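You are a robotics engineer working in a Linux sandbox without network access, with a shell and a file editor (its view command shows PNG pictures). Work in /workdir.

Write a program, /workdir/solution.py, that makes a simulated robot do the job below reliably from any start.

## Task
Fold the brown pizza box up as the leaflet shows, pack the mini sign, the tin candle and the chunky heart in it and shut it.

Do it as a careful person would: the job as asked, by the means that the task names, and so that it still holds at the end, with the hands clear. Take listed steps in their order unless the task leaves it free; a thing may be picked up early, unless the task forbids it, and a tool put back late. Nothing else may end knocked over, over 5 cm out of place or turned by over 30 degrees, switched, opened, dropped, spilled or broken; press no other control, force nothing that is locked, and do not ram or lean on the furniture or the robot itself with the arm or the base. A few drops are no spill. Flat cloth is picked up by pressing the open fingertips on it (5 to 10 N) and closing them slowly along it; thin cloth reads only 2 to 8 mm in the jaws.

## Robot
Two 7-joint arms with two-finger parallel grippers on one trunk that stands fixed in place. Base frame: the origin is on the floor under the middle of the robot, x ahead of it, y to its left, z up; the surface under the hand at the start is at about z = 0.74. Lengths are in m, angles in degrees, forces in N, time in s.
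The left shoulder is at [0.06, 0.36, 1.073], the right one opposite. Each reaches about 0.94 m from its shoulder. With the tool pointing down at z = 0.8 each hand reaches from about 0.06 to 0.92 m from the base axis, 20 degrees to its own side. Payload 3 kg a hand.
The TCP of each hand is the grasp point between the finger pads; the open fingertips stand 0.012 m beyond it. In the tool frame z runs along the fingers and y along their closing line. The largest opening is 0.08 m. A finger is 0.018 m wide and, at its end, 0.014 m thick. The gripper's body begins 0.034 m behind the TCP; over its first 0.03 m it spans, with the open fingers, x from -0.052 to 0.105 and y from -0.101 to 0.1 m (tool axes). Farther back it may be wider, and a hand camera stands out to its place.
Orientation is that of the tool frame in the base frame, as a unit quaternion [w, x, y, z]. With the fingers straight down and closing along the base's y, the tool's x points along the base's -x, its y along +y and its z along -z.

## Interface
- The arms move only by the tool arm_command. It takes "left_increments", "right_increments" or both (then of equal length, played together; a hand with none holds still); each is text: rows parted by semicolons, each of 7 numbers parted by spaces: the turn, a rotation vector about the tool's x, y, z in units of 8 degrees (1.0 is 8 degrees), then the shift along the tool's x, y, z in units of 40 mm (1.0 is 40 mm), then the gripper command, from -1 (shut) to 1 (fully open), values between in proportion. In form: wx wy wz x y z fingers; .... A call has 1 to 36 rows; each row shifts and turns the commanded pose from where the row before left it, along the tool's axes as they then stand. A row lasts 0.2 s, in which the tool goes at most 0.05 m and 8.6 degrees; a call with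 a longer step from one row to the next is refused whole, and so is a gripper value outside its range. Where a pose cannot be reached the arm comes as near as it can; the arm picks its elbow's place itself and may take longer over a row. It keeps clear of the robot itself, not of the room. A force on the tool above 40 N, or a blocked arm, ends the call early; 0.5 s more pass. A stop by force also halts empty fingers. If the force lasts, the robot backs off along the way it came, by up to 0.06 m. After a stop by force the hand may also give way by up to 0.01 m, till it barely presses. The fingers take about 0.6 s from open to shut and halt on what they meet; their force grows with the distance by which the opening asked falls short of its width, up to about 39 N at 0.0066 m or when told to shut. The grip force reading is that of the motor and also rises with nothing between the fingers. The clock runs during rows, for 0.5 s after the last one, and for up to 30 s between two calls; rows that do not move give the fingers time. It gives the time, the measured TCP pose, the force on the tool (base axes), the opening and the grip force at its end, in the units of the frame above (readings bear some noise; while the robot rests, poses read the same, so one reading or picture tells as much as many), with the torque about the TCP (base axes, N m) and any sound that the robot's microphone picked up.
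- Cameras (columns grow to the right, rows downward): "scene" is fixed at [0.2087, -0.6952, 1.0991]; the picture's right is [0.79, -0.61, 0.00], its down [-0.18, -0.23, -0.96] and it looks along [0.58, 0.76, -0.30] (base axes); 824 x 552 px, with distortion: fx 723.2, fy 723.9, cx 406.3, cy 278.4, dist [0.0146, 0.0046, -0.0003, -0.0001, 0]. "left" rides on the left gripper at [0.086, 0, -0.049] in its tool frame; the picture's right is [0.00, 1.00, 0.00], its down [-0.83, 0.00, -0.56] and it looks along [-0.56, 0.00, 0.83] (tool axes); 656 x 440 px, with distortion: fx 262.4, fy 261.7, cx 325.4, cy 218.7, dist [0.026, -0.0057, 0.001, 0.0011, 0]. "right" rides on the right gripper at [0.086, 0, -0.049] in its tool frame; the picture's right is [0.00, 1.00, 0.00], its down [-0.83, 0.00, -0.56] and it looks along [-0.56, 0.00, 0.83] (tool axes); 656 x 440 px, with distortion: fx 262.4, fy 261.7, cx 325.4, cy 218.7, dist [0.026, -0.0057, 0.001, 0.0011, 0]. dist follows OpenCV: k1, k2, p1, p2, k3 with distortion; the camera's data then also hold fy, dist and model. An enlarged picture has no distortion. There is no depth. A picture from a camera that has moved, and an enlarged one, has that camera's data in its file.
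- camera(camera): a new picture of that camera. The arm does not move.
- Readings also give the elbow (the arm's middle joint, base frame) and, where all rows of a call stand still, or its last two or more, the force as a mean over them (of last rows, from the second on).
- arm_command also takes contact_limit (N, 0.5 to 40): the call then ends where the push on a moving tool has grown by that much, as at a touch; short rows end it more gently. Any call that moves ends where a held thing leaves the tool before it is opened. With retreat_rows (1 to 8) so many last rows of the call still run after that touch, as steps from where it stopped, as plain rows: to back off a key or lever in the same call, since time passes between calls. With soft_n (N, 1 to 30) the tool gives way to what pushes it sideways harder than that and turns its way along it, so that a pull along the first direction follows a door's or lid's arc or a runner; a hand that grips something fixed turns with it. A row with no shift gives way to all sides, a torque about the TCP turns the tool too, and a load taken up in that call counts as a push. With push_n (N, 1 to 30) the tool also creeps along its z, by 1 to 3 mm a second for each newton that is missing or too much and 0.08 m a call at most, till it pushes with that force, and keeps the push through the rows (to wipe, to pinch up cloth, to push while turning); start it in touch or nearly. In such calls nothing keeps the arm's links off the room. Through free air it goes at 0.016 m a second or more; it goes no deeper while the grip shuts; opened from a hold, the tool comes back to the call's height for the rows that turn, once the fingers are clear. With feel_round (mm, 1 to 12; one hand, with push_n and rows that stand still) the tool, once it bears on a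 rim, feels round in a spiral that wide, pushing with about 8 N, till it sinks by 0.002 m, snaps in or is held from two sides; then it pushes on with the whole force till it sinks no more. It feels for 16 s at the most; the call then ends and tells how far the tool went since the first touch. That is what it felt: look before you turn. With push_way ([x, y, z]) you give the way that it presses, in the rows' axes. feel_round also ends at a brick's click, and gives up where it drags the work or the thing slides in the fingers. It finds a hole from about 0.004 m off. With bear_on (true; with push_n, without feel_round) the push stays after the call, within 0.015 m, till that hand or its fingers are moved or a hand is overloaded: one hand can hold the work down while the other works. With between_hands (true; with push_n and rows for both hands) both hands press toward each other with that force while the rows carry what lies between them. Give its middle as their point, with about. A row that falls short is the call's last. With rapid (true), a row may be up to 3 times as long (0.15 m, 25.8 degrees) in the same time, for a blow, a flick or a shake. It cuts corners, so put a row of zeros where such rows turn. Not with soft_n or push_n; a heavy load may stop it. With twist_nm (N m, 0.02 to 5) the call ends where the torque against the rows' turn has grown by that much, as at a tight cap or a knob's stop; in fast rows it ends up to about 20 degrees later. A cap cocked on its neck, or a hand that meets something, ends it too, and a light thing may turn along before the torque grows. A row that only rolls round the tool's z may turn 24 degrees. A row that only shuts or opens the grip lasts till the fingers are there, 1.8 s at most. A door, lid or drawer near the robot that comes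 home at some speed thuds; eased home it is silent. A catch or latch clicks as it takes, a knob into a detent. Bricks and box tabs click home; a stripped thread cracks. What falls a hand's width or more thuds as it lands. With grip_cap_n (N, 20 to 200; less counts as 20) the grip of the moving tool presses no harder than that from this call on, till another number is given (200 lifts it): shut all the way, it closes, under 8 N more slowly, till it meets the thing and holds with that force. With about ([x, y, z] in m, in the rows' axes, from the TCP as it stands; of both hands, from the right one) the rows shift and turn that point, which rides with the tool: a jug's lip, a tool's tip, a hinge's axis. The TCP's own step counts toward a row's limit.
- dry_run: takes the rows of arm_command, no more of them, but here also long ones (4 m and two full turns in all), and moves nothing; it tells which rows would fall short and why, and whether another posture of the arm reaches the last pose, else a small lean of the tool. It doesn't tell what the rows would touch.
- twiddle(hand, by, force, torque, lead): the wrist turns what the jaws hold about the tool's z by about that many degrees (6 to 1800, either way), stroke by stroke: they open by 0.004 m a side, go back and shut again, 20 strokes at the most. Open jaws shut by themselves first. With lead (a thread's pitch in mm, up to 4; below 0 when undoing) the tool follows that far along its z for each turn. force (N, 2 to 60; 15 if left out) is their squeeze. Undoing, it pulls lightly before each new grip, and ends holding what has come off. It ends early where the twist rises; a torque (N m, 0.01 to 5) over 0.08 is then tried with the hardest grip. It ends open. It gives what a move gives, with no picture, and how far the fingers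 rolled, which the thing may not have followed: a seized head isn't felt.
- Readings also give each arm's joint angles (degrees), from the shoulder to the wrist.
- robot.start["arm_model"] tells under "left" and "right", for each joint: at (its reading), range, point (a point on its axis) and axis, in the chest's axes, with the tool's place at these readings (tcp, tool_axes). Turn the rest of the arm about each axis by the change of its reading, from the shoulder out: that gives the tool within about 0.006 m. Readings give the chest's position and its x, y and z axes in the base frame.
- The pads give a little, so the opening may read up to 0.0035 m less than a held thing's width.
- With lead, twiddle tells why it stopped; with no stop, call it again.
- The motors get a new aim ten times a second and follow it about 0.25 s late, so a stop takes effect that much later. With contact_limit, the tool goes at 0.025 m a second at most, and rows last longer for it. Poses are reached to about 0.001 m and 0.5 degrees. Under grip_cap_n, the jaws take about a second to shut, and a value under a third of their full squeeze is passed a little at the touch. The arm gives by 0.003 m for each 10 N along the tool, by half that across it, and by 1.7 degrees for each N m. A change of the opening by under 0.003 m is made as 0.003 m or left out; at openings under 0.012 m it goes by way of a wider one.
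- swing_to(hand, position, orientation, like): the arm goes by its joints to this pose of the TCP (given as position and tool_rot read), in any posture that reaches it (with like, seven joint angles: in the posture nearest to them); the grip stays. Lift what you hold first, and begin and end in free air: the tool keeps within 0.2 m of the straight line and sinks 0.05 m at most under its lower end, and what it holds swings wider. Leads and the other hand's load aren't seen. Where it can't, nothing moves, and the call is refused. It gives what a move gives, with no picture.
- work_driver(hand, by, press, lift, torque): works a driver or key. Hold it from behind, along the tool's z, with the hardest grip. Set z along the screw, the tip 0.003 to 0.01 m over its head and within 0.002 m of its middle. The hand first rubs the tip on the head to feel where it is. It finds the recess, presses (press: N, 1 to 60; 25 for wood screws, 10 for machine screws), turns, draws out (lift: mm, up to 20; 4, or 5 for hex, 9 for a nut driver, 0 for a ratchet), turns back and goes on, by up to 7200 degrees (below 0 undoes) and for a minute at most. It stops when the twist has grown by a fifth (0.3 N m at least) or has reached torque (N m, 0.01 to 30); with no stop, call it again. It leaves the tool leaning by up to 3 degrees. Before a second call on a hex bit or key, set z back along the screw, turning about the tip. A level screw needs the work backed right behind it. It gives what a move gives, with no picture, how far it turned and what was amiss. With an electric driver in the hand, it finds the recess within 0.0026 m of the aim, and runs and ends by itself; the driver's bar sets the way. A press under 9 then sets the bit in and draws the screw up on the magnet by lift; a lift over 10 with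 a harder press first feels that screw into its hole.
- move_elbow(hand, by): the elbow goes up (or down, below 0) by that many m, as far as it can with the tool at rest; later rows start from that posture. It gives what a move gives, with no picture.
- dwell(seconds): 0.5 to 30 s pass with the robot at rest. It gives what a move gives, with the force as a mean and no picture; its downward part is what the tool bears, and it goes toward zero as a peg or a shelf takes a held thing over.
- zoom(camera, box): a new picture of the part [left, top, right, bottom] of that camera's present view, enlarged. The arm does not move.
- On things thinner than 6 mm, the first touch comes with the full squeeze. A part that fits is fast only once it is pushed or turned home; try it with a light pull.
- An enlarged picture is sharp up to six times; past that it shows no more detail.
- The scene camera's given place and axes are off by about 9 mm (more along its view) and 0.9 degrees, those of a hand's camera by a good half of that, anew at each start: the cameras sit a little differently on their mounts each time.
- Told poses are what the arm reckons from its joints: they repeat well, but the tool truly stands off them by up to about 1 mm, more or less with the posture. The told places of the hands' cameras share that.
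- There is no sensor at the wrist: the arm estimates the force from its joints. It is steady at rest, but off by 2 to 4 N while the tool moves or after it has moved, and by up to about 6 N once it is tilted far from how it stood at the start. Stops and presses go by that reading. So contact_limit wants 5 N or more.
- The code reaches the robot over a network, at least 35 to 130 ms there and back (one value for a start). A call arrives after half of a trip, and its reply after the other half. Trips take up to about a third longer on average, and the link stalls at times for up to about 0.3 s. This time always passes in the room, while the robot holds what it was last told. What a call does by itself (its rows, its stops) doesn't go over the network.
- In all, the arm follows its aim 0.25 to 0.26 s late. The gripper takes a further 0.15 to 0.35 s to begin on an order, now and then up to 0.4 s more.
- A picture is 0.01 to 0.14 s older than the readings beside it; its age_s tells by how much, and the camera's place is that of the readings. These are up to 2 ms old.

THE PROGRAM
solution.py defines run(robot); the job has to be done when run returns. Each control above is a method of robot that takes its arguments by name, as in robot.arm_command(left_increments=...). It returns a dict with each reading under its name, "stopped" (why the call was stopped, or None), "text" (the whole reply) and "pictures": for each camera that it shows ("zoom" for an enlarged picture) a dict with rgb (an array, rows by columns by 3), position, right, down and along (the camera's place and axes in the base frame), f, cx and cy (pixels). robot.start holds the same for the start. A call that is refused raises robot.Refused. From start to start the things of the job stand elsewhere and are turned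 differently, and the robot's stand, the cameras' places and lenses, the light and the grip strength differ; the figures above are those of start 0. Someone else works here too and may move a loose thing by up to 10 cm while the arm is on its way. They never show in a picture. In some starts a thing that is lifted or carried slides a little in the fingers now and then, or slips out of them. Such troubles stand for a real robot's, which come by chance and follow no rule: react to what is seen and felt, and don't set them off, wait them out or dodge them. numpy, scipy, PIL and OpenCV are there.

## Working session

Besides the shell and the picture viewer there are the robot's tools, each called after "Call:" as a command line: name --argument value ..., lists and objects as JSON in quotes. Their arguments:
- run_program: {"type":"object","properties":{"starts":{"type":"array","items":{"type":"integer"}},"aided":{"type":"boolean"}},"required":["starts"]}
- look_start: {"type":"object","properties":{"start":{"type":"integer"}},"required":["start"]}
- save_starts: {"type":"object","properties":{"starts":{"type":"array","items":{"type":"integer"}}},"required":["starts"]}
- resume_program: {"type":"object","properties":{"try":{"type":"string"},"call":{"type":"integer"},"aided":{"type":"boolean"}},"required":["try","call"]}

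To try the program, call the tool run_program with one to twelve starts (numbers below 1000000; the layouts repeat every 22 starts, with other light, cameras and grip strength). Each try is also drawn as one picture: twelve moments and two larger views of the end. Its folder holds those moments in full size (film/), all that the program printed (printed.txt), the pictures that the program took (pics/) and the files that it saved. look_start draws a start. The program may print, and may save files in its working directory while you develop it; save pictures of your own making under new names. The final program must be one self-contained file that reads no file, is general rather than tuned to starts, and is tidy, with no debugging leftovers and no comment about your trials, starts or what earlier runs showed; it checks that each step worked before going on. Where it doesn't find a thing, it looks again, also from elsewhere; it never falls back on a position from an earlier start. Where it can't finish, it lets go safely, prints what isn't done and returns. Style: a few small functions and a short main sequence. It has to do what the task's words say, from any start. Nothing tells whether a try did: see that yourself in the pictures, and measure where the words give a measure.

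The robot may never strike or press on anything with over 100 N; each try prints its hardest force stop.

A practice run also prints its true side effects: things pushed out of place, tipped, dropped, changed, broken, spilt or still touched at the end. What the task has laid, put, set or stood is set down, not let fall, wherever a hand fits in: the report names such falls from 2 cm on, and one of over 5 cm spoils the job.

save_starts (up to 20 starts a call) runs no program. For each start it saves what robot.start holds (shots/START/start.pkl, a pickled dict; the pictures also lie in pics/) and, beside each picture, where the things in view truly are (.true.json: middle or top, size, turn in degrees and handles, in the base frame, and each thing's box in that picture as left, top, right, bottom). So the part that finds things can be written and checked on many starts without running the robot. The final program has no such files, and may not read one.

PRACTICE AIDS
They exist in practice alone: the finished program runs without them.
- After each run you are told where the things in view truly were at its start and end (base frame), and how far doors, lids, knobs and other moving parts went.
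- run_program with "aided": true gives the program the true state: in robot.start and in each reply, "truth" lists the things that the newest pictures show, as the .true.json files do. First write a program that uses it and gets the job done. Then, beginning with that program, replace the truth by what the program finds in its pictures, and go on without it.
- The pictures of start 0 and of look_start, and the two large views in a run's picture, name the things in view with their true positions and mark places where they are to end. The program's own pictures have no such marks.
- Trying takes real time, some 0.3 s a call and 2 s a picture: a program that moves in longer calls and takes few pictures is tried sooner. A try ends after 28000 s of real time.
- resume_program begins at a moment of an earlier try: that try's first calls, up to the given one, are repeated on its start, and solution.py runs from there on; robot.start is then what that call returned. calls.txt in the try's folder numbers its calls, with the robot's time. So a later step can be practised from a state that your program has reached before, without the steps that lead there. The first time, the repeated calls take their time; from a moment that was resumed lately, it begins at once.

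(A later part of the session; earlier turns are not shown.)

```bash
cd /workdir; cat dev/c_job.py
```

```text
# ------------------------------------------------------------------ keeping track

# Where the left and the right hand look from: x, y, height of the fingertips, heading.
OVER_TABLE = (((520, 200, 280, 180), (520, -240, 280, 180)), ((690, 340, 280, 90), (690, -390, 280, 270)))
OVER_BLANK = (((10, 150, 230, 90), (10, -300, 230, 270)),)
OVER_TRAY = (((0, 90, 240, 90), (-150, -160, 250, 180)),)
OVER_STATION = (((-70, 20, 240, 180), (170, -30, 240, 360)),)
# With the elbows out, the wrists keep clear of each other when the hands work side by side.
ELBOWS_UP, ELBOWS_OUT = (-14, 12, 11, 113, -2, 55, -92), (-70, 38, 78, 112, -42, 66, -84)
# With the elbow level, a hand close to its shoulder can lean toward it.
ELBOW_LEVEL = (-74, 72, 95, 105, -70, 90, -58)


class Job:
    """The hands, and what is known of the table and the things on it."""

    def __init__(self, robot):
        self.robot = robot
        self.hands = self.left, self.right = Hand(robot, 'left'), Hand(robot, 'right')
        self.left.other, self.right.other = self.right, self.left
        self.items, self.packed, self.locked = things_to_pack(), [], {}
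        self.box = self.table = self.leaflet = self.station = None
        self.stances = OVER_BLANK

    def view(self, hand):
        view = View(self.robot.camera(camera=hand.name)['pictures'][hand.name], hand.mount)
        if self.leaflet is not None:
            view.hide(self.leaflet)
        return view

    def views(self, frame, stances, aside=0):
        """Pictures from these stances; with `aside`, from so much higher and farther out."""
        views = []
        for pair in stances:
            ways = {}
            for hand, (x, y, z, heading) in zip(self.hands, pair):
                ways[hand] = hand.path([hand.above(z + aside), frame.tool(x, y + aside * hand.side, z + aside, heading)])
            with suppress(Stopped):
                play(ways)
            views += [self.view(hand) for hand in self.hands]
        return views

    def survey(self):
        """Find the blank, the table, the leaflet and the items, and learn how the cameras sit."""
        for aside in (0, 40, -40, 80):
            for hand in self.hands:
                hand.mount[:] = 0
            views = self.views(ROOM, OVER_TABLE, aside)
            self.box = fit_box(views, find_box(views, {}), mounts=[hand.mount for hand in self.hands])
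            with suppress(Stopped):
                if self.box:
                    self.table = Table(views, self.box)
                    self.leaflet = find_leaflet(views, self.box, self.table)
                    break
        else:
            raise Unfinished('the blank, the table and the leaflet were not all found')
        for view in views:
            view.hide(self.leaflet)
        for item in self.items:
            self.search(item, views)

    def search(self, item, views=()):
        """Find the item in these views, or else in new ones."""
        for aside in (0, -70, 60, -120, None):
            if views and any(item.find(some, self.table) for some in (views, *zip(views))):
                return
            if aside is not None:
                views = self.views(ROOM, OVER_TABLE, aside if self.stances is OVER_BLANK else abs(aside))
        raise Unfinished('the %s was not found' % item.name)

    def look(self, expected):
        """See where the box is now and how it is bent, given the creases that should have changed. Check on the items."""
        for aside in (0, 70, 130):
            views = self.views(self.box, self.stances, aside)
            seen = self.measure(views, self.box, expected) or self.measure(views, find_box(views, self.box.bent(expected).angles), expected)
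            if seen:
                self.box = seen
                for item in self.items:
                    if item not in self.packed and item.gone(views):
                        self.search(item, views)
                return
        raise Unfinished('the box was not recognised')

    def measure(self, views, place, expected):
        """The box as these views show it. The creases are judged a second time once its place is known well."""
        for _ in range(2):
            box = place and guess_angles(views, self.box.moved(place), self.table, expected)
            place = box and fit_box(views, box, [crease for crease in box.angles if crease not in self.locked])
        return place

    def let_go(self):
        """Open what is gripped and take both hands off the work, the one that pushed first."""
        for hand in sorted(self.hands, key=lambda hand: -norm(hand.way_out)):
            with suppress(Stopped):
                if hand.w < 45 and hand.width > 1:
                    hand.jaws(80 if hand.w else min(80, hand.width + 25))
                if hand.way_out.any():
                    hand.leave(hand.way_out)
            with suppress(Stopped):
                hand.leave(vec(0, 0, max(0, TOP + 130 - hand.p[2])))
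            hand.way_out = np.zeros(3)

    def stand_back(self, posture):
        """Wait high up, each hand on its own side."""
        goals = {hand: ROOM.tool(660, 30 + 400 * hand.side, 260, 180 - 90 * hand.side) for hand in self.hands}
        with suppress(Stopped):
            play({hand: hand.path([hand.above(260), goal]) for hand, goal in goals.items()})
        for hand, (p, R, _) in goals.items():
            if norm(hand.p - p) > 10 or abs(hand.read('joint angles') - posture)[:3].max() > 20:
                hand.swing(p, R, posture)


# ------------------------------------------------------------------ carrying

# Where the card and the hands come near the table during the folding, in the box's frame.
WORKROOM = [rect(-150, 150, -305, 190), rect(0, 185, 35, 115), rect(0, 172, -300, -240), rect(-95, 95, 0, 205),
            rect(-33, 33, 0, 285), rect(-150, 135, -392, 0), rect(-30, 70, -425, 0)]
# The same while the blank is squared up.
PUSHROOM = [rect(-108, 108, 160, 190), rect(-148, 148, -256, -226)]


# The hand's body, camera and wrist as boxes in the tool's frame, drawn out upward over the last of its way down.
HAND = [((-30, -101, -190), (30, 101, -34)), ((-52, -30, -200), (105, 30, -50)), ((-50, -50, -380), (50, 50, -100))]


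class Grip:
    """How a hand holds an item: its heading in the item's frame, and its lean about and across the closing line."""

    MARGIN = 6

    def __init__(self, hand, item, heading, pitch=0, roll=0):
        self.hand, self.item, self.heading, self.pitch, self.roll = hand, item, heading, pitch, roll
        self.opening, self.height, self.penalty = item.width + 22, max(9, item.height - 19), 3 * abs(pitch) + 6 * abs(roll)

    def pose(self, frame, z=0, width=None):
        z += self.height + 0.3 * abs(self.roll)
        return frame.sub(0, 0, self.heading).tool(0, 0, z, 0, (-self.pitch, self.roll), self.opening if width is None else width)

    def holds(self):
        return self.hand.w == 0 and abs(self.hand.width - self.item.width) < 8

    def clearance(self, frame, obstacles):
        """How far the hand stays off the obstacles; zero if it is out of reach or would meet the table."""
        p, R, w = self.pose(frame)
        to_shoulder = (self.hand.shoulder - p) @ R + (0, 0, 210)
        boxes = vec(*HAND, ((-9, -w / 2 - 15, -34), (9, w / 2 + 15, 12)))
        if np.hypot(norm(to_shoulder[:2]) - 88, to_shoulder[2]) > 705 or p[2] + (boxes * R[2]).min(1).sum(1).min() < TOP + 2:
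            return 0
        points = ((obstacles[obstacles[:, 2] > TOP + 7] - p) @ R)[:, None]
        return norm(points - np.clip(points, boxes[:, 0], boxes[:, 1]), axis=-1).min()

    def cost(self, obstacles):
        frame = self.item.frame
        room, twist = self.clearance(frame, obstacles), abs(self.hand.angles(self.pose(frame)[1])[0] - 180 + 60 * self.hand.side)
        if room < self.MARGIN or twist > 170:
            return np.inf
        return self.penalty + 500 / (min(room, 35) - self.MARGIN + 1) + twist / 20 + abs(frame.o[1] - self.hand.shoulder[1]) / 5


class Touch(Grip):
    """The shut fingertips just over the item's top, to slide it out of a place where it cannot be gripped."""

    def __init__(self, hand, item, heading, pitch, roll):
        super().__init__(hand, item, heading, pitch, roll)
        self.opening, self.height, self.penalty = 0, item.height + 4 + 9 * sin(abs(pitch)), 250 + abs(pitch) + abs(roll)


class Snatch(Grip):
    """A grip across the patch that shows of a fallen item."""

    MARGIN = 1

    def __init__(self, hand, item, patch, heading, opening, depth):
        super().__init__(hand, item, heading)
        _, across, z = abs(item.frame.sub(0, 0, heading).local(patch)).max(0)
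        self.opening, self.height = opening, max(12, z - depth)
        self.penalty = 8 * across - 2 * opening - 10 * depth if opening > 2 * across + 10 else np.inf

    def holds(self):
        return self.hand.w == 0 and self.hand.width > 15


def obstacles_to(job, item):
    card = [along_outline(outline, 8)[0] for outline in job.box.outlines()]
    return np.concatenate([job.leaflet, *card, *[other.points(other.frame) for other in job.items if other is not item]])


def gap(points, obstacles):
    """How far things on the table are from these points, seen from above."""
    return cdist(points[:, :2], obstacles[obstacles[:, 2] < TOP + 40, :2]).min()


def way_to(job, hand, pose, z):
    """The way, at the height z, to above a pose, by a lane that is clear of both the leaflet and the lid."""
    (x, y, _), R, w = pose
    lane = job.table.near + 115
    return [(vec(*hand.p[:2], z), None, None), (vec(lane, hand.p[1], z), None, None), (vec(lane, y, z), R, w), (vec(x, y, z), R, w)]


def ways_to_take(job, item):
    grips = product(range(0, 360, 15 if item.period == 1 else 180), (0, -8, 8, -16, 16, -24, 24, 32, 40, 46), (0, 5, -5, 10, -10))
    touches = product(range(0, 360, 20), (0, -15, -28, 15, 30, 45, 60), (0, -20, 20))
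    return [kind(hand, item, *stance) for kind, stances in ((Grip, grips), (Touch, touches)) for stance in stances for hand in job.hands]


def choose_grip(job, item, options):
    """The plainest of these that is within reach and clear of other things."""
    obstacles = obstacles_to(job, item)
    costs = vec(*[grip.cost(obstacles) for grip in options])
    for grip in [options[i] for i in costs.argsort()[:60] if costs[i] < np.inf]:
        pose = grip.pose(item.frame)
        if grip.hand.can(*way_to(job, grip.hand, pose, TOP + 260)[:3], (pose[0] - 100 * pose[1][:, 2], None, None), pose):
            return grip
    raise Unfinished('the %s is out of reach' % item.name)


def sight(job, grip, frame):
    """Look at the item from just behind the grip; True if it is seen."""
    p, R, _ = grip.pose(frame)
    grip.hand.go((p - 100 * R[:, 2], R, 80))
    grip.item.frame = frame
    return grip.item.sight(job.view(grip.hand))


def clearest(job, item, shifts):
    """The first of these shifts of the item that keeps it on the table and well off other things."""
    obstacles = obstacles_to(job, item)

    def room(d):
        points = np.concatenate([item.points(item.frame) + share * d for share in np.linspace(0.2, 1, 9)])
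        return min(20, gap(points, obstacles)) * job.table.holds(item.frame.o + d, 30)

    return max(shifts, key=room)


def slide_nearer(job, grip):
    """Press on the item's top and draw it toward the shoulder."""
    item, hand = grip.item, grip.hand
    inward = (hand.shoulder - item.frame.o) * (1, 1, 0)
    d = clearest(job, item, [turn(0, 0, bearing) @ inward * 55 / norm(inward) for bearing in (0, 15, -15, 30, -30, 45, -45, 60, -60)])
    hand.touch(12)
    hand.shift(vec(0, 0, -3.5))
    hand.shift(d, step=4)
    hand.leave(vec(0, 0, 30))
    sight(job, grip, Frame(*(item.frame.o + d)[:2], item.frame.yaw)) or job.search(item)


def pick(job, item):
    """Take hold of the item, which may not be where it was seen last. Gives the grip."""
    for _ in range(7):
        job.stand_back(ELBOWS_UP)
        grip, known = choose_grip(job, item, ways_to_take(job, item)), item.frame
        hand = grip.hand
        hand.go(*way_to(job, hand, grip.pose(known), TOP + 260)[:3])
        if not sight(job, grip, known):
            job.search(item)
            continue
        turned = (item.frame.yaw - known.yaw + item.period / 2) % item.period - item.period / 2
        item.frame = Frame(*item.frame.o[:2], known.yaw + turned)
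        if norm(item.frame.o - known.o) < 15 and abs(turned) < 12:
            p, R, w = grip.pose(item.frame)
            hand.go((p - 40 * R[:, 2], R, w))
            if not hand.go((p, R, w), step=5, contact_limit=10):
                if isinstance(grip, Touch):
                    slide_nearer(job, grip)
                    continue
                hand.jaws(0)
                if abs(hand.width - item.width) < 2.5:
                    return grip
                hand.jaws(80)
            hand.go((p - 100 * R[:, 2], R, 80))
    raise Unfinished('the %s could not be gripped' % item.name)


def lower(job, grip, frame, level):
    """Carry the item over what stands in its way and lower it until it touches. Gives how much too high that is."""
    hand, grip.roll = grip.hand, 0
    p, R, w = grip.pose(frame, level, 0)
    clear = 62 if job.box.angles else 42
    hand.go(*way_to(job, hand, (p, R, w), p[2] - level + clear), step=25, swing=6)
    if not grip.holds():
        raise Stopped('the %s has slipped' % grip.item.name)
    hand.go((p + vec(0, 0, 5), R, w), step=5, contact_limit=8) or hand.touch(45)
    return hand.pose()[0][2] - p[2]


def release(job, grip, frame, slack):
    """Let go of the item, and see where it is. One that was taken standing on its edge is laid flat with a finger."""
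    hand, item = grip.hand, grip.item
    item.frame = frame
    hand.shift(vec(0, 0, 0.5))
    if hand.width < item.height + 5:
        hand.jaws(80)
        hand.shift(vec(0, 0, TOP + 38 - hand.point()[2]))
        hand.shift(clearest(job, item, [s * hand.R[:, 1] * (60, 60, 0) for s in (1, -1)]), step=5)
    else:
        hand.jaws(hand.width + slack)
    hand.shift(-70 * hand.R[:, 2], step=20)
    sight(job, grip, frame) or job.search(item)


def route(job):
    """The places on the box's way to its station. The open blank is dragged there as it lies, and then squared up."""
    stop = job.station.sub(0, -137, job.box.yaw - job.station.yaw).sub(0, 137, 0)
    direct = job.locked or (abs(stop.o - job.box.o)[:2] < (25, 12)).all()
    return [job.box, job.station] if direct else [job.box, stop, job.station]


def workroom(job):
    """The map of distances from where no item may stand: round the folding station, and on the box's way there."""
    places = route(job)
    legs = [[start.toward(end, share) for share in np.linspace(0, 1, 15)] for start, end in zip(places, places[1:])]
    polygons = [outline for leg in legs for frame in leg for outline in job.box.moved(frame).outlines()]
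    for frames, shapes in (([job.station], WORKROOM), (legs[-1], PUSHROOM)):
        polygons += [np.array([frame.at(*corner) for corner in shape]) for frame in frames for shape in shapes]
    return distances(polygons)


def least(plan, points):
    return plan[tuple(np.clip(cells(points).round().astype(int), 0, np.subtract(plan.shape, 1)).T)].min()


def parking_place(job, grip):
    """The nearest place out of the way to set the item down on, and the tilt to do it with.

    It is best taken later with an upright hand. Where room is short, the hand tilts a little to reach further."""
    item, hand, obstacles, room = grip.item, grip.hand, obstacles_to(job, grip.item), workroom(job)
    places = grid(XS, YS)[::2, ::2]
    places = places[job.table.holds(places, 24) & (room[::2, ::2] > 30) & (norm(places - hand.shoulder[:2], axis=-1) < 815)]
    costs = norm(places - item.frame.o[:2], axis=1) + 10 * np.maximum(norm(places - hand.shoulder[:2], axis=1) - 765, 0)
    options = sorted((cost + abs(by) / 2, *place, item.frame.yaw + by) for cost, place in zip(costs, places) for by in range(-180, 180, 20))
    for margin, tilt in ((25, 0), (15, 0), (9, 0), (9, -8), (9, 8)):
        held, later = Grip(hand, item, grip.heading, grip.pitch + tilt), Grip(hand, item, grip.heading, tilt)
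        for frame in (Frame(*pose) for _, *pose in options):
            points = item.points(frame)
            if (least(room, points) > 13 and job.table.holds(points, -5).all() and gap(points, obstacles) > margin + 10
                    and held.clearance(frame, obstacles) > margin and later.clearance(frame, obstacles) > margin
                    and hand.can(*way_to(job, hand, held.pose(frame), TOP + 70), held.pose(frame))):
                return frame, tilt
    return item.frame, 0


def park(job, grip):
    frame, tilt = parking_place(job, grip)
    grip.pitch += tilt
    lower(job, grip, frame, 0)
    release(job, grip, frame, 20)


def retrieve(job, hand, item):
    """Lift out an item that has fallen into the box or against it, and set it on the table."""
    for _ in range(3):
        views = []
        for heading in (-90, 0, 90):
            hand.go(hand.above(170), ROOM.tool(*item.frame.o[:2], 170, 180 - 60 * hand.side + heading))
            views.append(job.view(hand))
        for view, other in product(views, job.packed):
            view.hide(other.points(other.frame))
        patch = item.patch(views, job.box)
        if patch is None:
            return
        item.frame = Frame(*cv2.minAreaRect(patch[:, :2].astype(np.float32))[0], 0)
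        stances = product(range(0, 360, 10), (80, 72, 64, 54, 44), (14, 9, 4))
        grip = choose_grip(job, item, [Snatch(hand, item, patch, *stance) for stance in stances])
        p, R, w = grip.pose(item.frame)
        hand.go((p - 100 * R[:, 2], R, w), (p - 50 * R[:, 2], R, w))
        hand.go((p, R, w), step=4, contact_limit=7)
        hand.jaws(0)
        if grip.holds():
            return park(job, grip)
        hand.jaws(w)


def carry(job, item, put):
    """Pick the item and put it somewhere. If that goes wrong, set it aside or let go of it low, and find it again."""
    with suppress(Stopped):
        grip = pick(job, item)
        with suppress(Stopped):
            return put(job, grip)
        if grip.holds():
            with suppress(Stopped):
                return park(job, grip)
            grip.hand.touch(90)
        elif job.locked and norm((grip.hand.p - job.box.o)[:2]) < 170:
            item.frame = Frame(*grip.hand.p[:2], 0)
            grip.hand.jaws(80)
            with suppress(Unfinished):
                retrieve(job, grip.hand, item)
    job.let_go()
    job.search(item)


def make_room(job):
    """Move the items that are in the way of the folding."""
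    for _ in range(8):
        room = workroom(job)
        blocking = [item for item in job.items if least(room, item.points(item.frame)) < 6]
        if not blocking:
            return
        carry(job, min(blocking, key=lambda item: item.frame.o[0]), park)
    raise Unfinished('there is no room to fold the box')


def put_in_box(job, grip):
    """Set the item on its spot in the box. One that is held askew, or meets something, is set aside for a new grip."""
    item, (x, y, heading) = grip.item, grip.item.spot
    frame = job.box.sub(x, y, heading - grip.heading)
    if grip.pitch or lower(job, grip, frame, 3) > 9:
        return park(job, grip)
    release(job, grip, frame, 7)


def pack(job, item):
    for _ in range(6):
        carry(job, item, put_in_box)
        job.look({})
        x, y, _ = job.box.local(item.points(item.frame)).T
        if abs(x).max() < 80 and -88 < y.min() and y.max() < 78:
            return job.packed.append(item)
    raise Unfinished('the %s is not in the box' % item.name)
```

```bash
cd /workdir; cat dev/d_steps.py dev/e_main.py
```

```text
# ------------------------------------------------------------------ folding

FRONT = {'front wall': 89.3, 'wall top': 90, 'inner wall': 89.3}
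TRAY = {**FRONT, 'far side': 89, 'near side': 89, 'far front ear': 90, 'near front ear': 90}


def hold(hand, box, x, y, heading, lean=0, width=80, z=3):
    """Press the fingertips on the card and keep pressing, so that the box stays put."""
    hand.enter(box.tool(x, y, z + 3 + 9 * sin(lean), heading, lean * vec(cos(heading), sin(heading)), width))
    hand.touch()
    out = (hand.p - hand.shoulder) * (1, 1, 0)
    hand.go((hand.p - 2.4 * out / norm(out), None, None), STILL, STILL, STILL, push=vec(0, 0, -28), bear_on=True)


class Pad:
    """A hand that works a panel with the pad of its outer finger. The crease's frame has x pointing outward."""

    def __init__(self, hand, crease, v, heading, slant):
        self.hand, self.crease, self.v, self.slant = hand, crease, v, slant
        self.A = attitude(heading, slant * cos(heading), slant * sin(heading))
        hand.way_out = crease.R @ vec(25, 0, 0)

    def tip(self, width):
        return vec(9 * np.sign(self.slant), np.sign(self.A[0, 1]) * width / 2, 12)

    def stance(self, angle, under):
        """The lean and the opening that keep the rest of the hand clear at this angle of the panel."""
        return np.interp(angle, (40, 135), (20 if under else 3, 22)), np.interp(angle, (45, 100), (80, 45))

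    def pose(self, u, z, angle=0, under=False):
        lean, width = self.stance(angle, under)
        R = self.crease.R @ turn(0, lean, 0) @ self.A
        return self.crease.at(u, self.v, z) - R @ self.tip(width), R, width

    def where(self):
        return self.crease.local(self.hand.point(*self.tip(self.hand.width)))


class Flank(Pad):
    """The same with the flank of the shut fingers."""

    def __init__(self, hand, crease, v):
        super().__init__(hand, crease, v, 0, 0)

    def tip(self, width):
        return vec(-9, 0, 12)

    def stance(self, angle, under):
        return np.interp(angle, (8, 55), (0, 20)), 0


def bite(pad, length, force):
    """Set the fingertip on the table beside the panel's edge and push against the edge. Gives the table's level."""
    pad.hand.go(pad.pose(length + 4, 5))
    pad.hand.touch()
    level = pad.where()[2]
    pad.hand.shift(pad.crease.R @ vec(-9, 0, 0), step=0.6, contact_limit=7)
    pad.hand.go(*[STILL] * 6, push=pad.crease.R @ vec(-force, 0, -4))
    return level


def lift_edge(pad, length):
    """Raise a flat panel's edge by friction, so that it stays a little up and a fingertip gets under it."""
    hand, R = pad.hand, pad.crease.R
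    hand.enter(pad.pose(length + 4, 5))
    for force in (15, 17, 19, 21):
        level = bite(pad, length, force)
        (u, _, z), start = pad.where(), hand.p
        first, last = np.degrees(np.arcsin(np.clip([(z - level) / length, 21 / length], 0, 1)))
        arc = [length * vec(cos(a) - cos(first), 0, sin(a) - sin(first)) for a in np.linspace(first, last, 9)[1:]]
        hand.go(*[(start + R @ d, None, None) for d in arc], push=R @ vec(-force, 0, 0))
        slipped = u + arc[-1][0] - pad.where()[0]
        hand.leave(R @ vec(22 + max(slipped, 0), 0, 0))
        if slipped < 4:
            return
        hand.go(pad.pose(length + 4, 12))
    raise Stopped("the fingertip kept slipping off the panel's edge")


def bend(pad, length, now, top, overhangs=False):
    """Carry a panel from the angle `now` round to `top`, and ease it back to where it comes to rest."""
    hand, under, offset = pad.hand, overhangs or now > 14, 0

    def at(angle):
        lean = pad.stance(angle, under)[0]
        lap = np.interp(angle, (35, 70), (12 if under else 4, 8))
        r, lower = (length, lap) if angle < 90 - lean else (length - lap, 0)
        u = r * cos(angle) + 1.5 * sin(angle) - lower * sin(lean) - np.interp(angle, (35, 90), (3, 0) if under else (0, -5))
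        z = r * sin(angle) + 1.5 - 1.5 * cos(angle) - lower * cos(lean)
        p, R, w = pad.pose(u, z if overhangs or not under else max(z, 3), angle, under)
        return p + offset, R, w

    if under:
        hand.enter(pad.pose(length + 8, -12 if overhangs else 5, 0, under))
        hand.go(at(0 if overhangs else 10), step=8)
    else:
        lift_edge(pad, length)
        bite(pad, length, 15)
        offset = hand.p - at(4)[0]
    hand.go(*[at(a) for a in np.r_[np.arange(8, 50, 5), np.linspace(53, top - 15, 12), np.linspace(top - 14, top, 12)]], STILL, STILL, STILL)
    hand.go(*[at(a) for a in np.linspace(top, 0.55 * top - 6, 7)])


# The sides are bent nearly flat, so that they spring back to upright.
def fold_far_side(left, right, box):
    hold(right, box, -30, -30, 235, 20)
    bend(Pad(left, box.sub(86.6, 0, 0), 48, 94, 12), 48, box.angles.get('far side', 0), 173)


def fold_near_side(left, right, box):
    hold(left, box, 20, 55, 90)
    bend(Pad(right, box.sub(-86.6, 0, 180), 68, 90, 15), 48, 0, 173, overhangs=True)


def sweep_ear(hand, box, ear, heading, lean, top):
    """Swing an ear inward with the shut fingers, which just touch its outer face all the way."""
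    s, e = np.sign(PANELS[ear][3][0][0]), PANELS[ear][2][1]
    corners = grid((9, -9), (14, -14), (0, -25)).reshape(-1, 3) @ attitude(heading, *lean).T
    way = []
    for angle in (-60, -45, -30, -20, *np.linspace(-10, top, 17)):
        angles = {PANELS[ear][0]: 88, ear: angle}
        spot, outward = carried(ear, angles, 111 * s, e * np.interp(angle, (-60, -10), (116, 132.2))), -folded(ear, angles)[0][:, 2]
        tip, level = vec(*spot[:2], 25), outward * (1, 1, 0)
        way.append(box.tool(*(tip - level * ((tip + corners - spot) @ outward).min() / (level @ outward)), heading, lean, 0))
    hand.enter(way[0], height=90, aside=0)
    hand.go(*way[1:], STILL, *way[-2:10:-2])
    hand.shift(vec(0, 0, 65))


def fold_front_ears(left, right, box):
    hold(right, box, 0, -175, 270)
    for ear in ('far front ear', 'near front ear'):
        sweep_ear(left, box, ear, 90, (0, 15), 150)


def strip_point(wall, kink, r=191.5):
    """A point of the inner wall's outer face, with the front wall raised by `wall` and its top bent by `kink`."""
    inner = min(14, kink / 2)
    return carried('inner wall', {'front wall': wall, 'wall top': kink - inner, 'inner wall': inner}, 0, r)


def crease_front(left, right, box):
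    """Bend the front strip at its top. Each round leaves its end higher, so that the next has a safer hold."""
    hold(right, box, 0, -70, 270)
    pad = Pad(left, box.sub(0, 91.5, 90), -6, 90, -6)
    left.enter(pad.pose(104, 5))
    for rest, *stages in (((0, 0), (4, 8), (6, 17), (2, 8)), ((0, 2), (4, 10), (7, 22), (8, 32), (3, 18)),
                          ((1, 6), (4, 14), (8, 26), (13, 38), (19, 50), (25, 58), (14, 38))):
        bite(pad, 100, 13)
        origin = left.p + left.R @ pad.tip(80) - box.R @ strip_point(*rest)
        leans = [box.R @ turn(-0.6 * wall, 0, 0) @ box.R.T @ left.R for wall, _ in stages]
        left.go(*[(origin + box.R @ strip_point(*stage) - R @ pad.tip(80), R, None) for stage, R in zip(stages, leans)], step=4)
        left.leave(left.way_out)


def roll_front(left, right, box):
    """Roll the front strip over the ears with one finger, while the other raises the front wall from behind."""
    def curl(wall, kink, width=0, lean=18):
        point = strip_point(wall, kink) - 13 * vec(0, sin(18), cos(18)) if wall + kink < 72 else strip_point(wall, kink, 178.5)
        return box.tool(0, *point[1:], 180, (0, lean), width, (0, -width / 2 - 14, 10))

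    def astride(y, z, width, lean):
        return box.tool(0, y, z, 180, (0, lean), width, (0, width / 2, 12))

    hold(right, box, 0, -70, 270)
    left.enter(box.tool(0, 198, 13, 180, (0, 18), 0, (0, -14, 10)), height=110, aside=0)
    left.go(curl(6, 26), curl(18, 45), curl(30, 58, 14, 25), curl(45, 65, 44, 38), step=4, swing=4)
    raised, pressed = astride(95.5, 42, 40, 40), astride(94.5, 41, 40, 14)
    left.go(astride(134, 35, 44, 40), astride(126, 32, 44, 40), astride(112, 38, 42, 40), raised, step=4)
    # The first press sets the sides upright, and easing off lets the ears slip back against the front wall.
    left.go(pressed, STILL, raised, STILL, pressed, swing=4)
    # The inner wall may jam on the ears; each new push then works it further down.
    down = [astride(94, 35, 37, 14), astride(93, 27, 32, 15), astride(93, 16, 28, 18)]
    if left.go(*down, step=2, contact_limit=20) and all(left.go(down[-1], step=1, contact_limit=26) for _ in range(4)):
        raise Stopped('the ears are in the way of the inner wall')
    right.leave(vec(0, 0, 75))
    right.shift(vec(0, -150, 45))
    lock_front(left, box)


def lock_front(left, box):
    """Squeeze the inner wall against the front wall, and press its tabs into their slots with the palm."""
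    def pinch(width, lean=0, z=11):
        return box.tool(0, 80, z + 10 * sin(lean), 180, (0, lean), width)

    left.go(pinch(28, -3, 15), pinch(28), swing=3)
    left.jaws(0)
    for tries_left in range(5, -1, -1):
        if left.width < 10.5:
            break
        if not tries_left:
            raise Stopped('the inner wall is stuck')
        # Rocking the hand lifts the tabs over the base.
        left.go(pinch(0, 8), STILL, STILL, pinch(0), STILL, STILL, swing=3)
    left.jaws(8)
    left.touch(8)
    left.press(15)
    # The jaws only just hold the wall, and each change of their opening lets it slip down between them.
    clicks = left.clicks
    for width in (7, 8) * 4:
        if left.clicks < clicks + 2:
            left.go((None, None, width), *[STILL] * 5, push=vec(0, 0, -30))
    left.go((None, None, 12), *[STILL] * 5, push=vec(0, 0, -30))


def fold_back_ears(left, right, box):
    hold(left, box, 0, 85.5, 90, z=52)
    for ear, lean in (('far back ear', -10), ('near back ear', 6)):
        sweep_ear(right, box, ear, 270, (lean, -20), 176)


# The wings are bent no further than needed: it is their spring against the side walls that holds the lid shut.
def fold_far_wing(left, right, box):
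    hold(left, box, -20, -203, 141, 22, 60)
    bend(Pad(right, box.sub(82, 0, 0), -271, 270, 18), 40.3, box.angles.get('far wing', 0), 104)


def fold_near_wing(left, right, box):
    hold(left, box, 18, -167, 88, 22, 65)
    bend(Pad(right, box.sub(-82, 0, 180), 270, 90, 10), 40.3, 0, 104, overhangs=True)


def fold_flap(left, right, box):
    hold(left, box, 0, -178, 98, 19)
    bend(Flank(right, box.sub(0, -312.5, -90), 25), 39.2, box.angles.get('flap', 0), 170)


def pinch_front(left, box):
    left.enter(box.tool(0, 88, 28, 180, width=36), 90, 0)
    left.jaws(0)
    if not 6 < left.width < 14:
        raise Stopped('the front wall is not between the fingers')


def lid_point(wall, lid, r=312.5):
    return carried('lid', {'back wall': wall, 'lid': lid}, 0, -r)


def behind_lid(box, wall, lid, x, lap):
    """The flank of the shut fingers against the lid's outer face, `lap` short of its end."""
    p = lid_point(wall, lid, 313) - lap * vec(0, -sin(20), cos(20)) if wall + lid < 70 else lid_point(wall, lid, 313 - lap)
    return box.tool(x, *p[1:], 270, (0, -20), 0, (-9, 0, 12))


def lift_lid(left, right, box):
    """Lift the lid by its flap, which bends the back wall enough for a finger to get under the lid."""
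    def at(angle, width=None):
        lean = angle * 0.47
        p = lid_point(angle, 0, 312.5 + min(4, angle / 2)) + 1.5 * vec(0, sin(angle), cos(angle)) + 11 * vec(0, sin(lean), cos(lean))
        return box.tool(0, *p[1:], 180, (0, lean), width)

    now = box.angles.get('back wall', 0)
    pinch_front(left, box)
    left.press(10, bear_on=True)
    right.enter(at(now, 30), 90, 0)
    right.jaws(0)
    if right.width < 1:
        raise Stopped('the flap is not between the fingers')
    right.go(*[at(a) for a in np.r_[np.arange(now + 4, 68, 4), 68, np.arange(62, 16, -4)]])
    right.jaws(30)


def raise_back(left, right, box):
    """Push the lid over, so that the back wall stays raised."""
    def at(total):
        wall = min(total - 5, 85)
        return behind_lid(box, wall, total - wall, 0, np.interp(total, (20, 150), (26, 50)))

    left.enter(box.tool(0, 86.5, 60, 90, (0, 30), 0, (-9, 0, 12)), 90)
    left.touch(14)
    left.press(20, bear_on=True)
    now = box.angles['back wall'] + box.angles['lid']
    p, R, w = at(now)
    right.way_out = box.R @ vec(0, -40, 0)
    right.enter((p + right.way_out, R, w), 130)
    right.go((p, R, w), step=8)
    right.go(*[at(a) for a in np.r_[np.arange(now, 138, 3), 138, np.arange(132, 44, -6)]])


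def slide_tray(left, right, box, goal):
    pinch_front(left, box)
    p, R = goal.at(*box.local(left.p)), goal.R @ box.R.T @ left.R
    left.shift(vec(0, 0, 1))
    left.go((p + vec(0, 0, 1), R, None), (p, R, None), STILL, step=8, swing=2)
    left.jaws(36)


# ------------------------------------------------------------------ shutting

def at_wing(box, hand, wall, lid, wing, out):
    """The hand's shut fingers at the outer face of the wing on its side, `out` away from it."""
    s = -hand.side
    name, heading, lean = ('far wing', 375, (36, -4)) if s > 0 else ('near wing', 165, (-36, -4))
    corner = min(grid((9, -9), (14, -14), [12]).reshape(-1, 3), key=lambda c: s * (attitude(heading, *lean) @ c)[0])
    spot = carried(name, {'back wall': wall, 'lid': lid, name: wing}, 109 * s, -274.7)
    return box.tool(*(spot + vec(s * out, 0, 0)), heading, lean, 0, corner)


def tuck_wings(left, right, box):
    """Carry the lid forward by its wings, squeeze them in, and lower them inside the side walls."""
    wall, lid = box.angles['back wall'], box.angles['lid']
    left.swing(left.p, left.R, ELBOW_LEVEL)
    for hand in (left, right):
        p, R, w = at_wing(box, hand, wall, lid, 40, 40)
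        hand.way_out = box.R @ vec(-40 * hand.side, 0, 0)
        hand.go(hand.above(280), (p + vec(0, 0, 100), R, w), (p, R, w))
    # The hold is light until the lid stands upright: a tight one would drag the box along.
    stages = [vec(wall, lid, 40, 40)]
    for rows, *stage in ((4, wall, lid, 40, 2), (5, wall, lid, 66, -1.5), (20, 78, 33, 66, -1.5), (7, 85, 36, 95, -3),
                         (4, 88, 46, 95, -3), (9, 88, 71, 95, -3), (2, 88, 71, 95, 8), (1, 88, 71, 95, 30)):
        stages += list(np.linspace(stages[-1], stage, rows + 1)[1:])
    play({hand: [at_wing(box, hand, *stage) for stage in stages] for hand in (left, right)})


def press_lid(left, right, box):
    """Bring the lid down, with the flap pushed in behind the front wall."""
    def on_lid(total):
        return behind_lid(box, 88, total - 88, 20, 50)

    def at_flap(y, z):
        return box.tool(-30, y, z, 90, (0, 32), 0, (-9, 0, 12))

    right.go(on_lid(135), on_lid(150))
    right.go(on_lid(164), STILL, step=5)
    left.go(at_flap(115, 140), at_flap(113, 67))
    left.go(at_flap(76, 67), STILL, step=6)
    right.go(on_lid(171), STILL, step=4)
    left.go(at_flap(100, 70), at_flap(104, 110), step=10)
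    right.go(on_lid(176), on_lid(182), STILL, step=4)
    right.shift(vec(0, 0, 10), step=3)


# ------------------------------------------------------------------ the job

def drag(left, right, box, goal):
    """Slide the open blank with a fingertip of each hand pressed on it."""
    spots = {left: (-20, 65, (4, 5)), right: (0, -260, (-15, -12))}
    for hand, (x, y, lean) in spots.items():
        hand.enter(box.tool(x, y, 9, 180, lean, 0))
        hand.touch()
    count = int(max(norm(box.at(x, y) - goal.at(x, y)) for x, y, _ in spots.values()) / 5) + 2
    frames = [box.toward(goal, share) for share in np.linspace(0, 1, count + 1)]
    play({hand: [(hand.p + frame.at(x, y) - box.at(x, y), hand.R, 0) for frame in frames] for hand, (x, y, _) in spots.items()}, push_n=6)


def square_up(left, right, box, goal):
    """Turn and shift the open blank into line by pushing its edges with the fingertips, just above the table."""
    goal = goal.sub(0, goal.local(box.at(0, -80))[1] + 80, 0)
    edges = {left: (82.5, 175), right: (122.3, -241)}
    wanted = [box.local(goal.at(0, y))[0] for _, y in edges.values()]
    # A push at one end moves the other end the opposite way, which the side to push from has to allow for.
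    sides = dict(zip(edges, np.where(vec([2.2, 0.84], [0.84, 3.8]) @ wanted > 0, -1, 1)))

    def beside(hand, frame, gap, z=1.7):
        (x, y), s = edges[hand], sides[hand]
        stretch = max(0, norm((box.at(s * x, y) - hand.shoulder)[:2]) - 765) / 3
        return frame.tool(s * (x + gap), y, z, 180, (-3 * s - stretch, 0), 0, (9 * s, 0, 12))

    for hand in edges:
        hand.enter(beside(hand, box, 6, 8))
    frames = [box.toward(goal, share) for share in np.linspace(0, 1, int(max(np.abs(wanted)) / 5) + 3)]
    play({hand: [beside(hand, box, 6, 4), beside(hand, box, 6), beside(hand, box, 3), *[beside(hand, frame, 0) for frame in frames + [goal]],
                 beside(hand, goal, 4), beside(hand, goal, 4, 20)] for hand in edges})


def attempt(job, posture, move, *args):
    """Make a move with both hands, and take them off the work however it went."""
    with suppress(Stopped):
        job.stand_back(posture)
        move(job.left, job.right, job.box, *args)
    job.let_go()


def align(job, slack):
    """Bring the box to within `slack` of its station."""
    for _ in range(10):
        if job.stances is OVER_BLANK:
            make_room(job)
        if all((abs(job.box.at(0, y) - job.station.at(0, y))[:2] < (slack, 3 * slack)).all() for y in (0, -270)):
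            return
        _, goal, *beyond = route(job)
        attempt(job, ELBOWS_UP, slide_tray if job.locked else drag if beyond else square_up, goal)
        job.box = job.box.moved(goal)
        job.look({})
    raise Unfinished('the box could not be moved into place')


def fold(job, move, expected, done, slack=25):
    """Make a move until the creases' angles are seen to be as `done` wants them. It should leave them as `expected`."""
    for tries_left in range(4, -1, -1):
        if done(defaultdict(float, job.box.angles)):
            return
        if tries_left:
            align(job, slack)
            attempt(job, ELBOWS_OUT, move)
            job.look(expected)
    raise Unfinished('"%s" did not work' % move.__name__.replace('_', ' '))


def fold_tray(job):
    table = job.table
    job.station = Frame(table.near + 93, min(np.clip(table.right + 480, 110, 140), table.left - 220), 0)
    fold(job, fold_far_side, {'far side': 88, 'far front ear': -34, 'far back ear': -34}, lambda a: a['far side'] > 78, slack=6)
    fold(job, fold_near_side, {'near side': 88, 'near front ear': -34, 'near back ear': -34}, lambda a: a['near side'] > 70)
    fold(job, fold_front_ears, {'far front ear': 72, 'near front ear': 72}, lambda a: min(a['far front ear'], a['near front ear']) > 45)
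    fold(job, crease_front, {'wall top': 21, 'front wall': 4, 'inner wall': 0}, lambda a: carried('inner wall', a, 0, 191.5)[2] > 18)
    fold(job, roll_front, FRONT, lambda a: a['front wall'] > 75 and job.left.clicks + job.right.clicks >= 2)
    job.box, job.locked = job.box.bent(TRAY), TRAY
    fold(job, fold_back_ears, {'far back ear': 90, 'near back ear': 90}, lambda a: min(a['far back ear'], a['near back ear']) > 45)


def fold_lid(job):
    fold(job, fold_far_wing, {'far wing': 50}, lambda a: a['far wing'] > 36)
    fold(job, fold_near_wing, {'near wing': 50}, lambda a: a['near wing'] > 36, slack=15)
    fold(job, fold_flap, {'flap': 88}, lambda a: a['flap'] > 65)
    fold(job, lift_lid, {'back wall': 15, 'lid': 0}, lambda a: a['back wall'] + a['lid'] > 8)
    job.stances = OVER_TRAY
    fold(job, raise_back, {'back wall': 41, 'lid': 22}, lambda a: a['back wall'] > 28)


def pack_items(job):
    job.station, job.stances = Frame(job.table.near + 76, np.interp(job.table.near, (455, 555), (-30, 45)), -60), OVER_STATION
    align(job, 12)
    for item in job.items:
        pack(job, item)


def shut_lid(job):
    wings = {'far wing': 88, 'near wing': 88}
    fold(job, tuck_wings, {'lid': 70, 'back wall': 87, **wings}, lambda a: a['back wall'] + a['lid'] > 135)
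    fold(job, press_lid, {'lid': 91, 'back wall': 90, **wings}, lambda a: a['back wall'] + a['lid'] > 174 and min(map(a.get, wings)) > 65, slack=np.inf)


def run(robot):
    job = Job(robot)
    steps = [('find the things', Job.survey), ('fold the tray', fold_tray), ('fold the lid and the back wall', fold_lid),
             ('pack the items', pack_items), ('shut the lid', shut_lid)]
    try:
        while steps:
            steps[0][1](job)
            steps.pop(0)
    except (Unfinished, Stopped, robot.Refused) as trouble:
        print('Not done: %s (%s).' % (', '.join(name for name, _ in steps), trouble))
    job.let_go()
```

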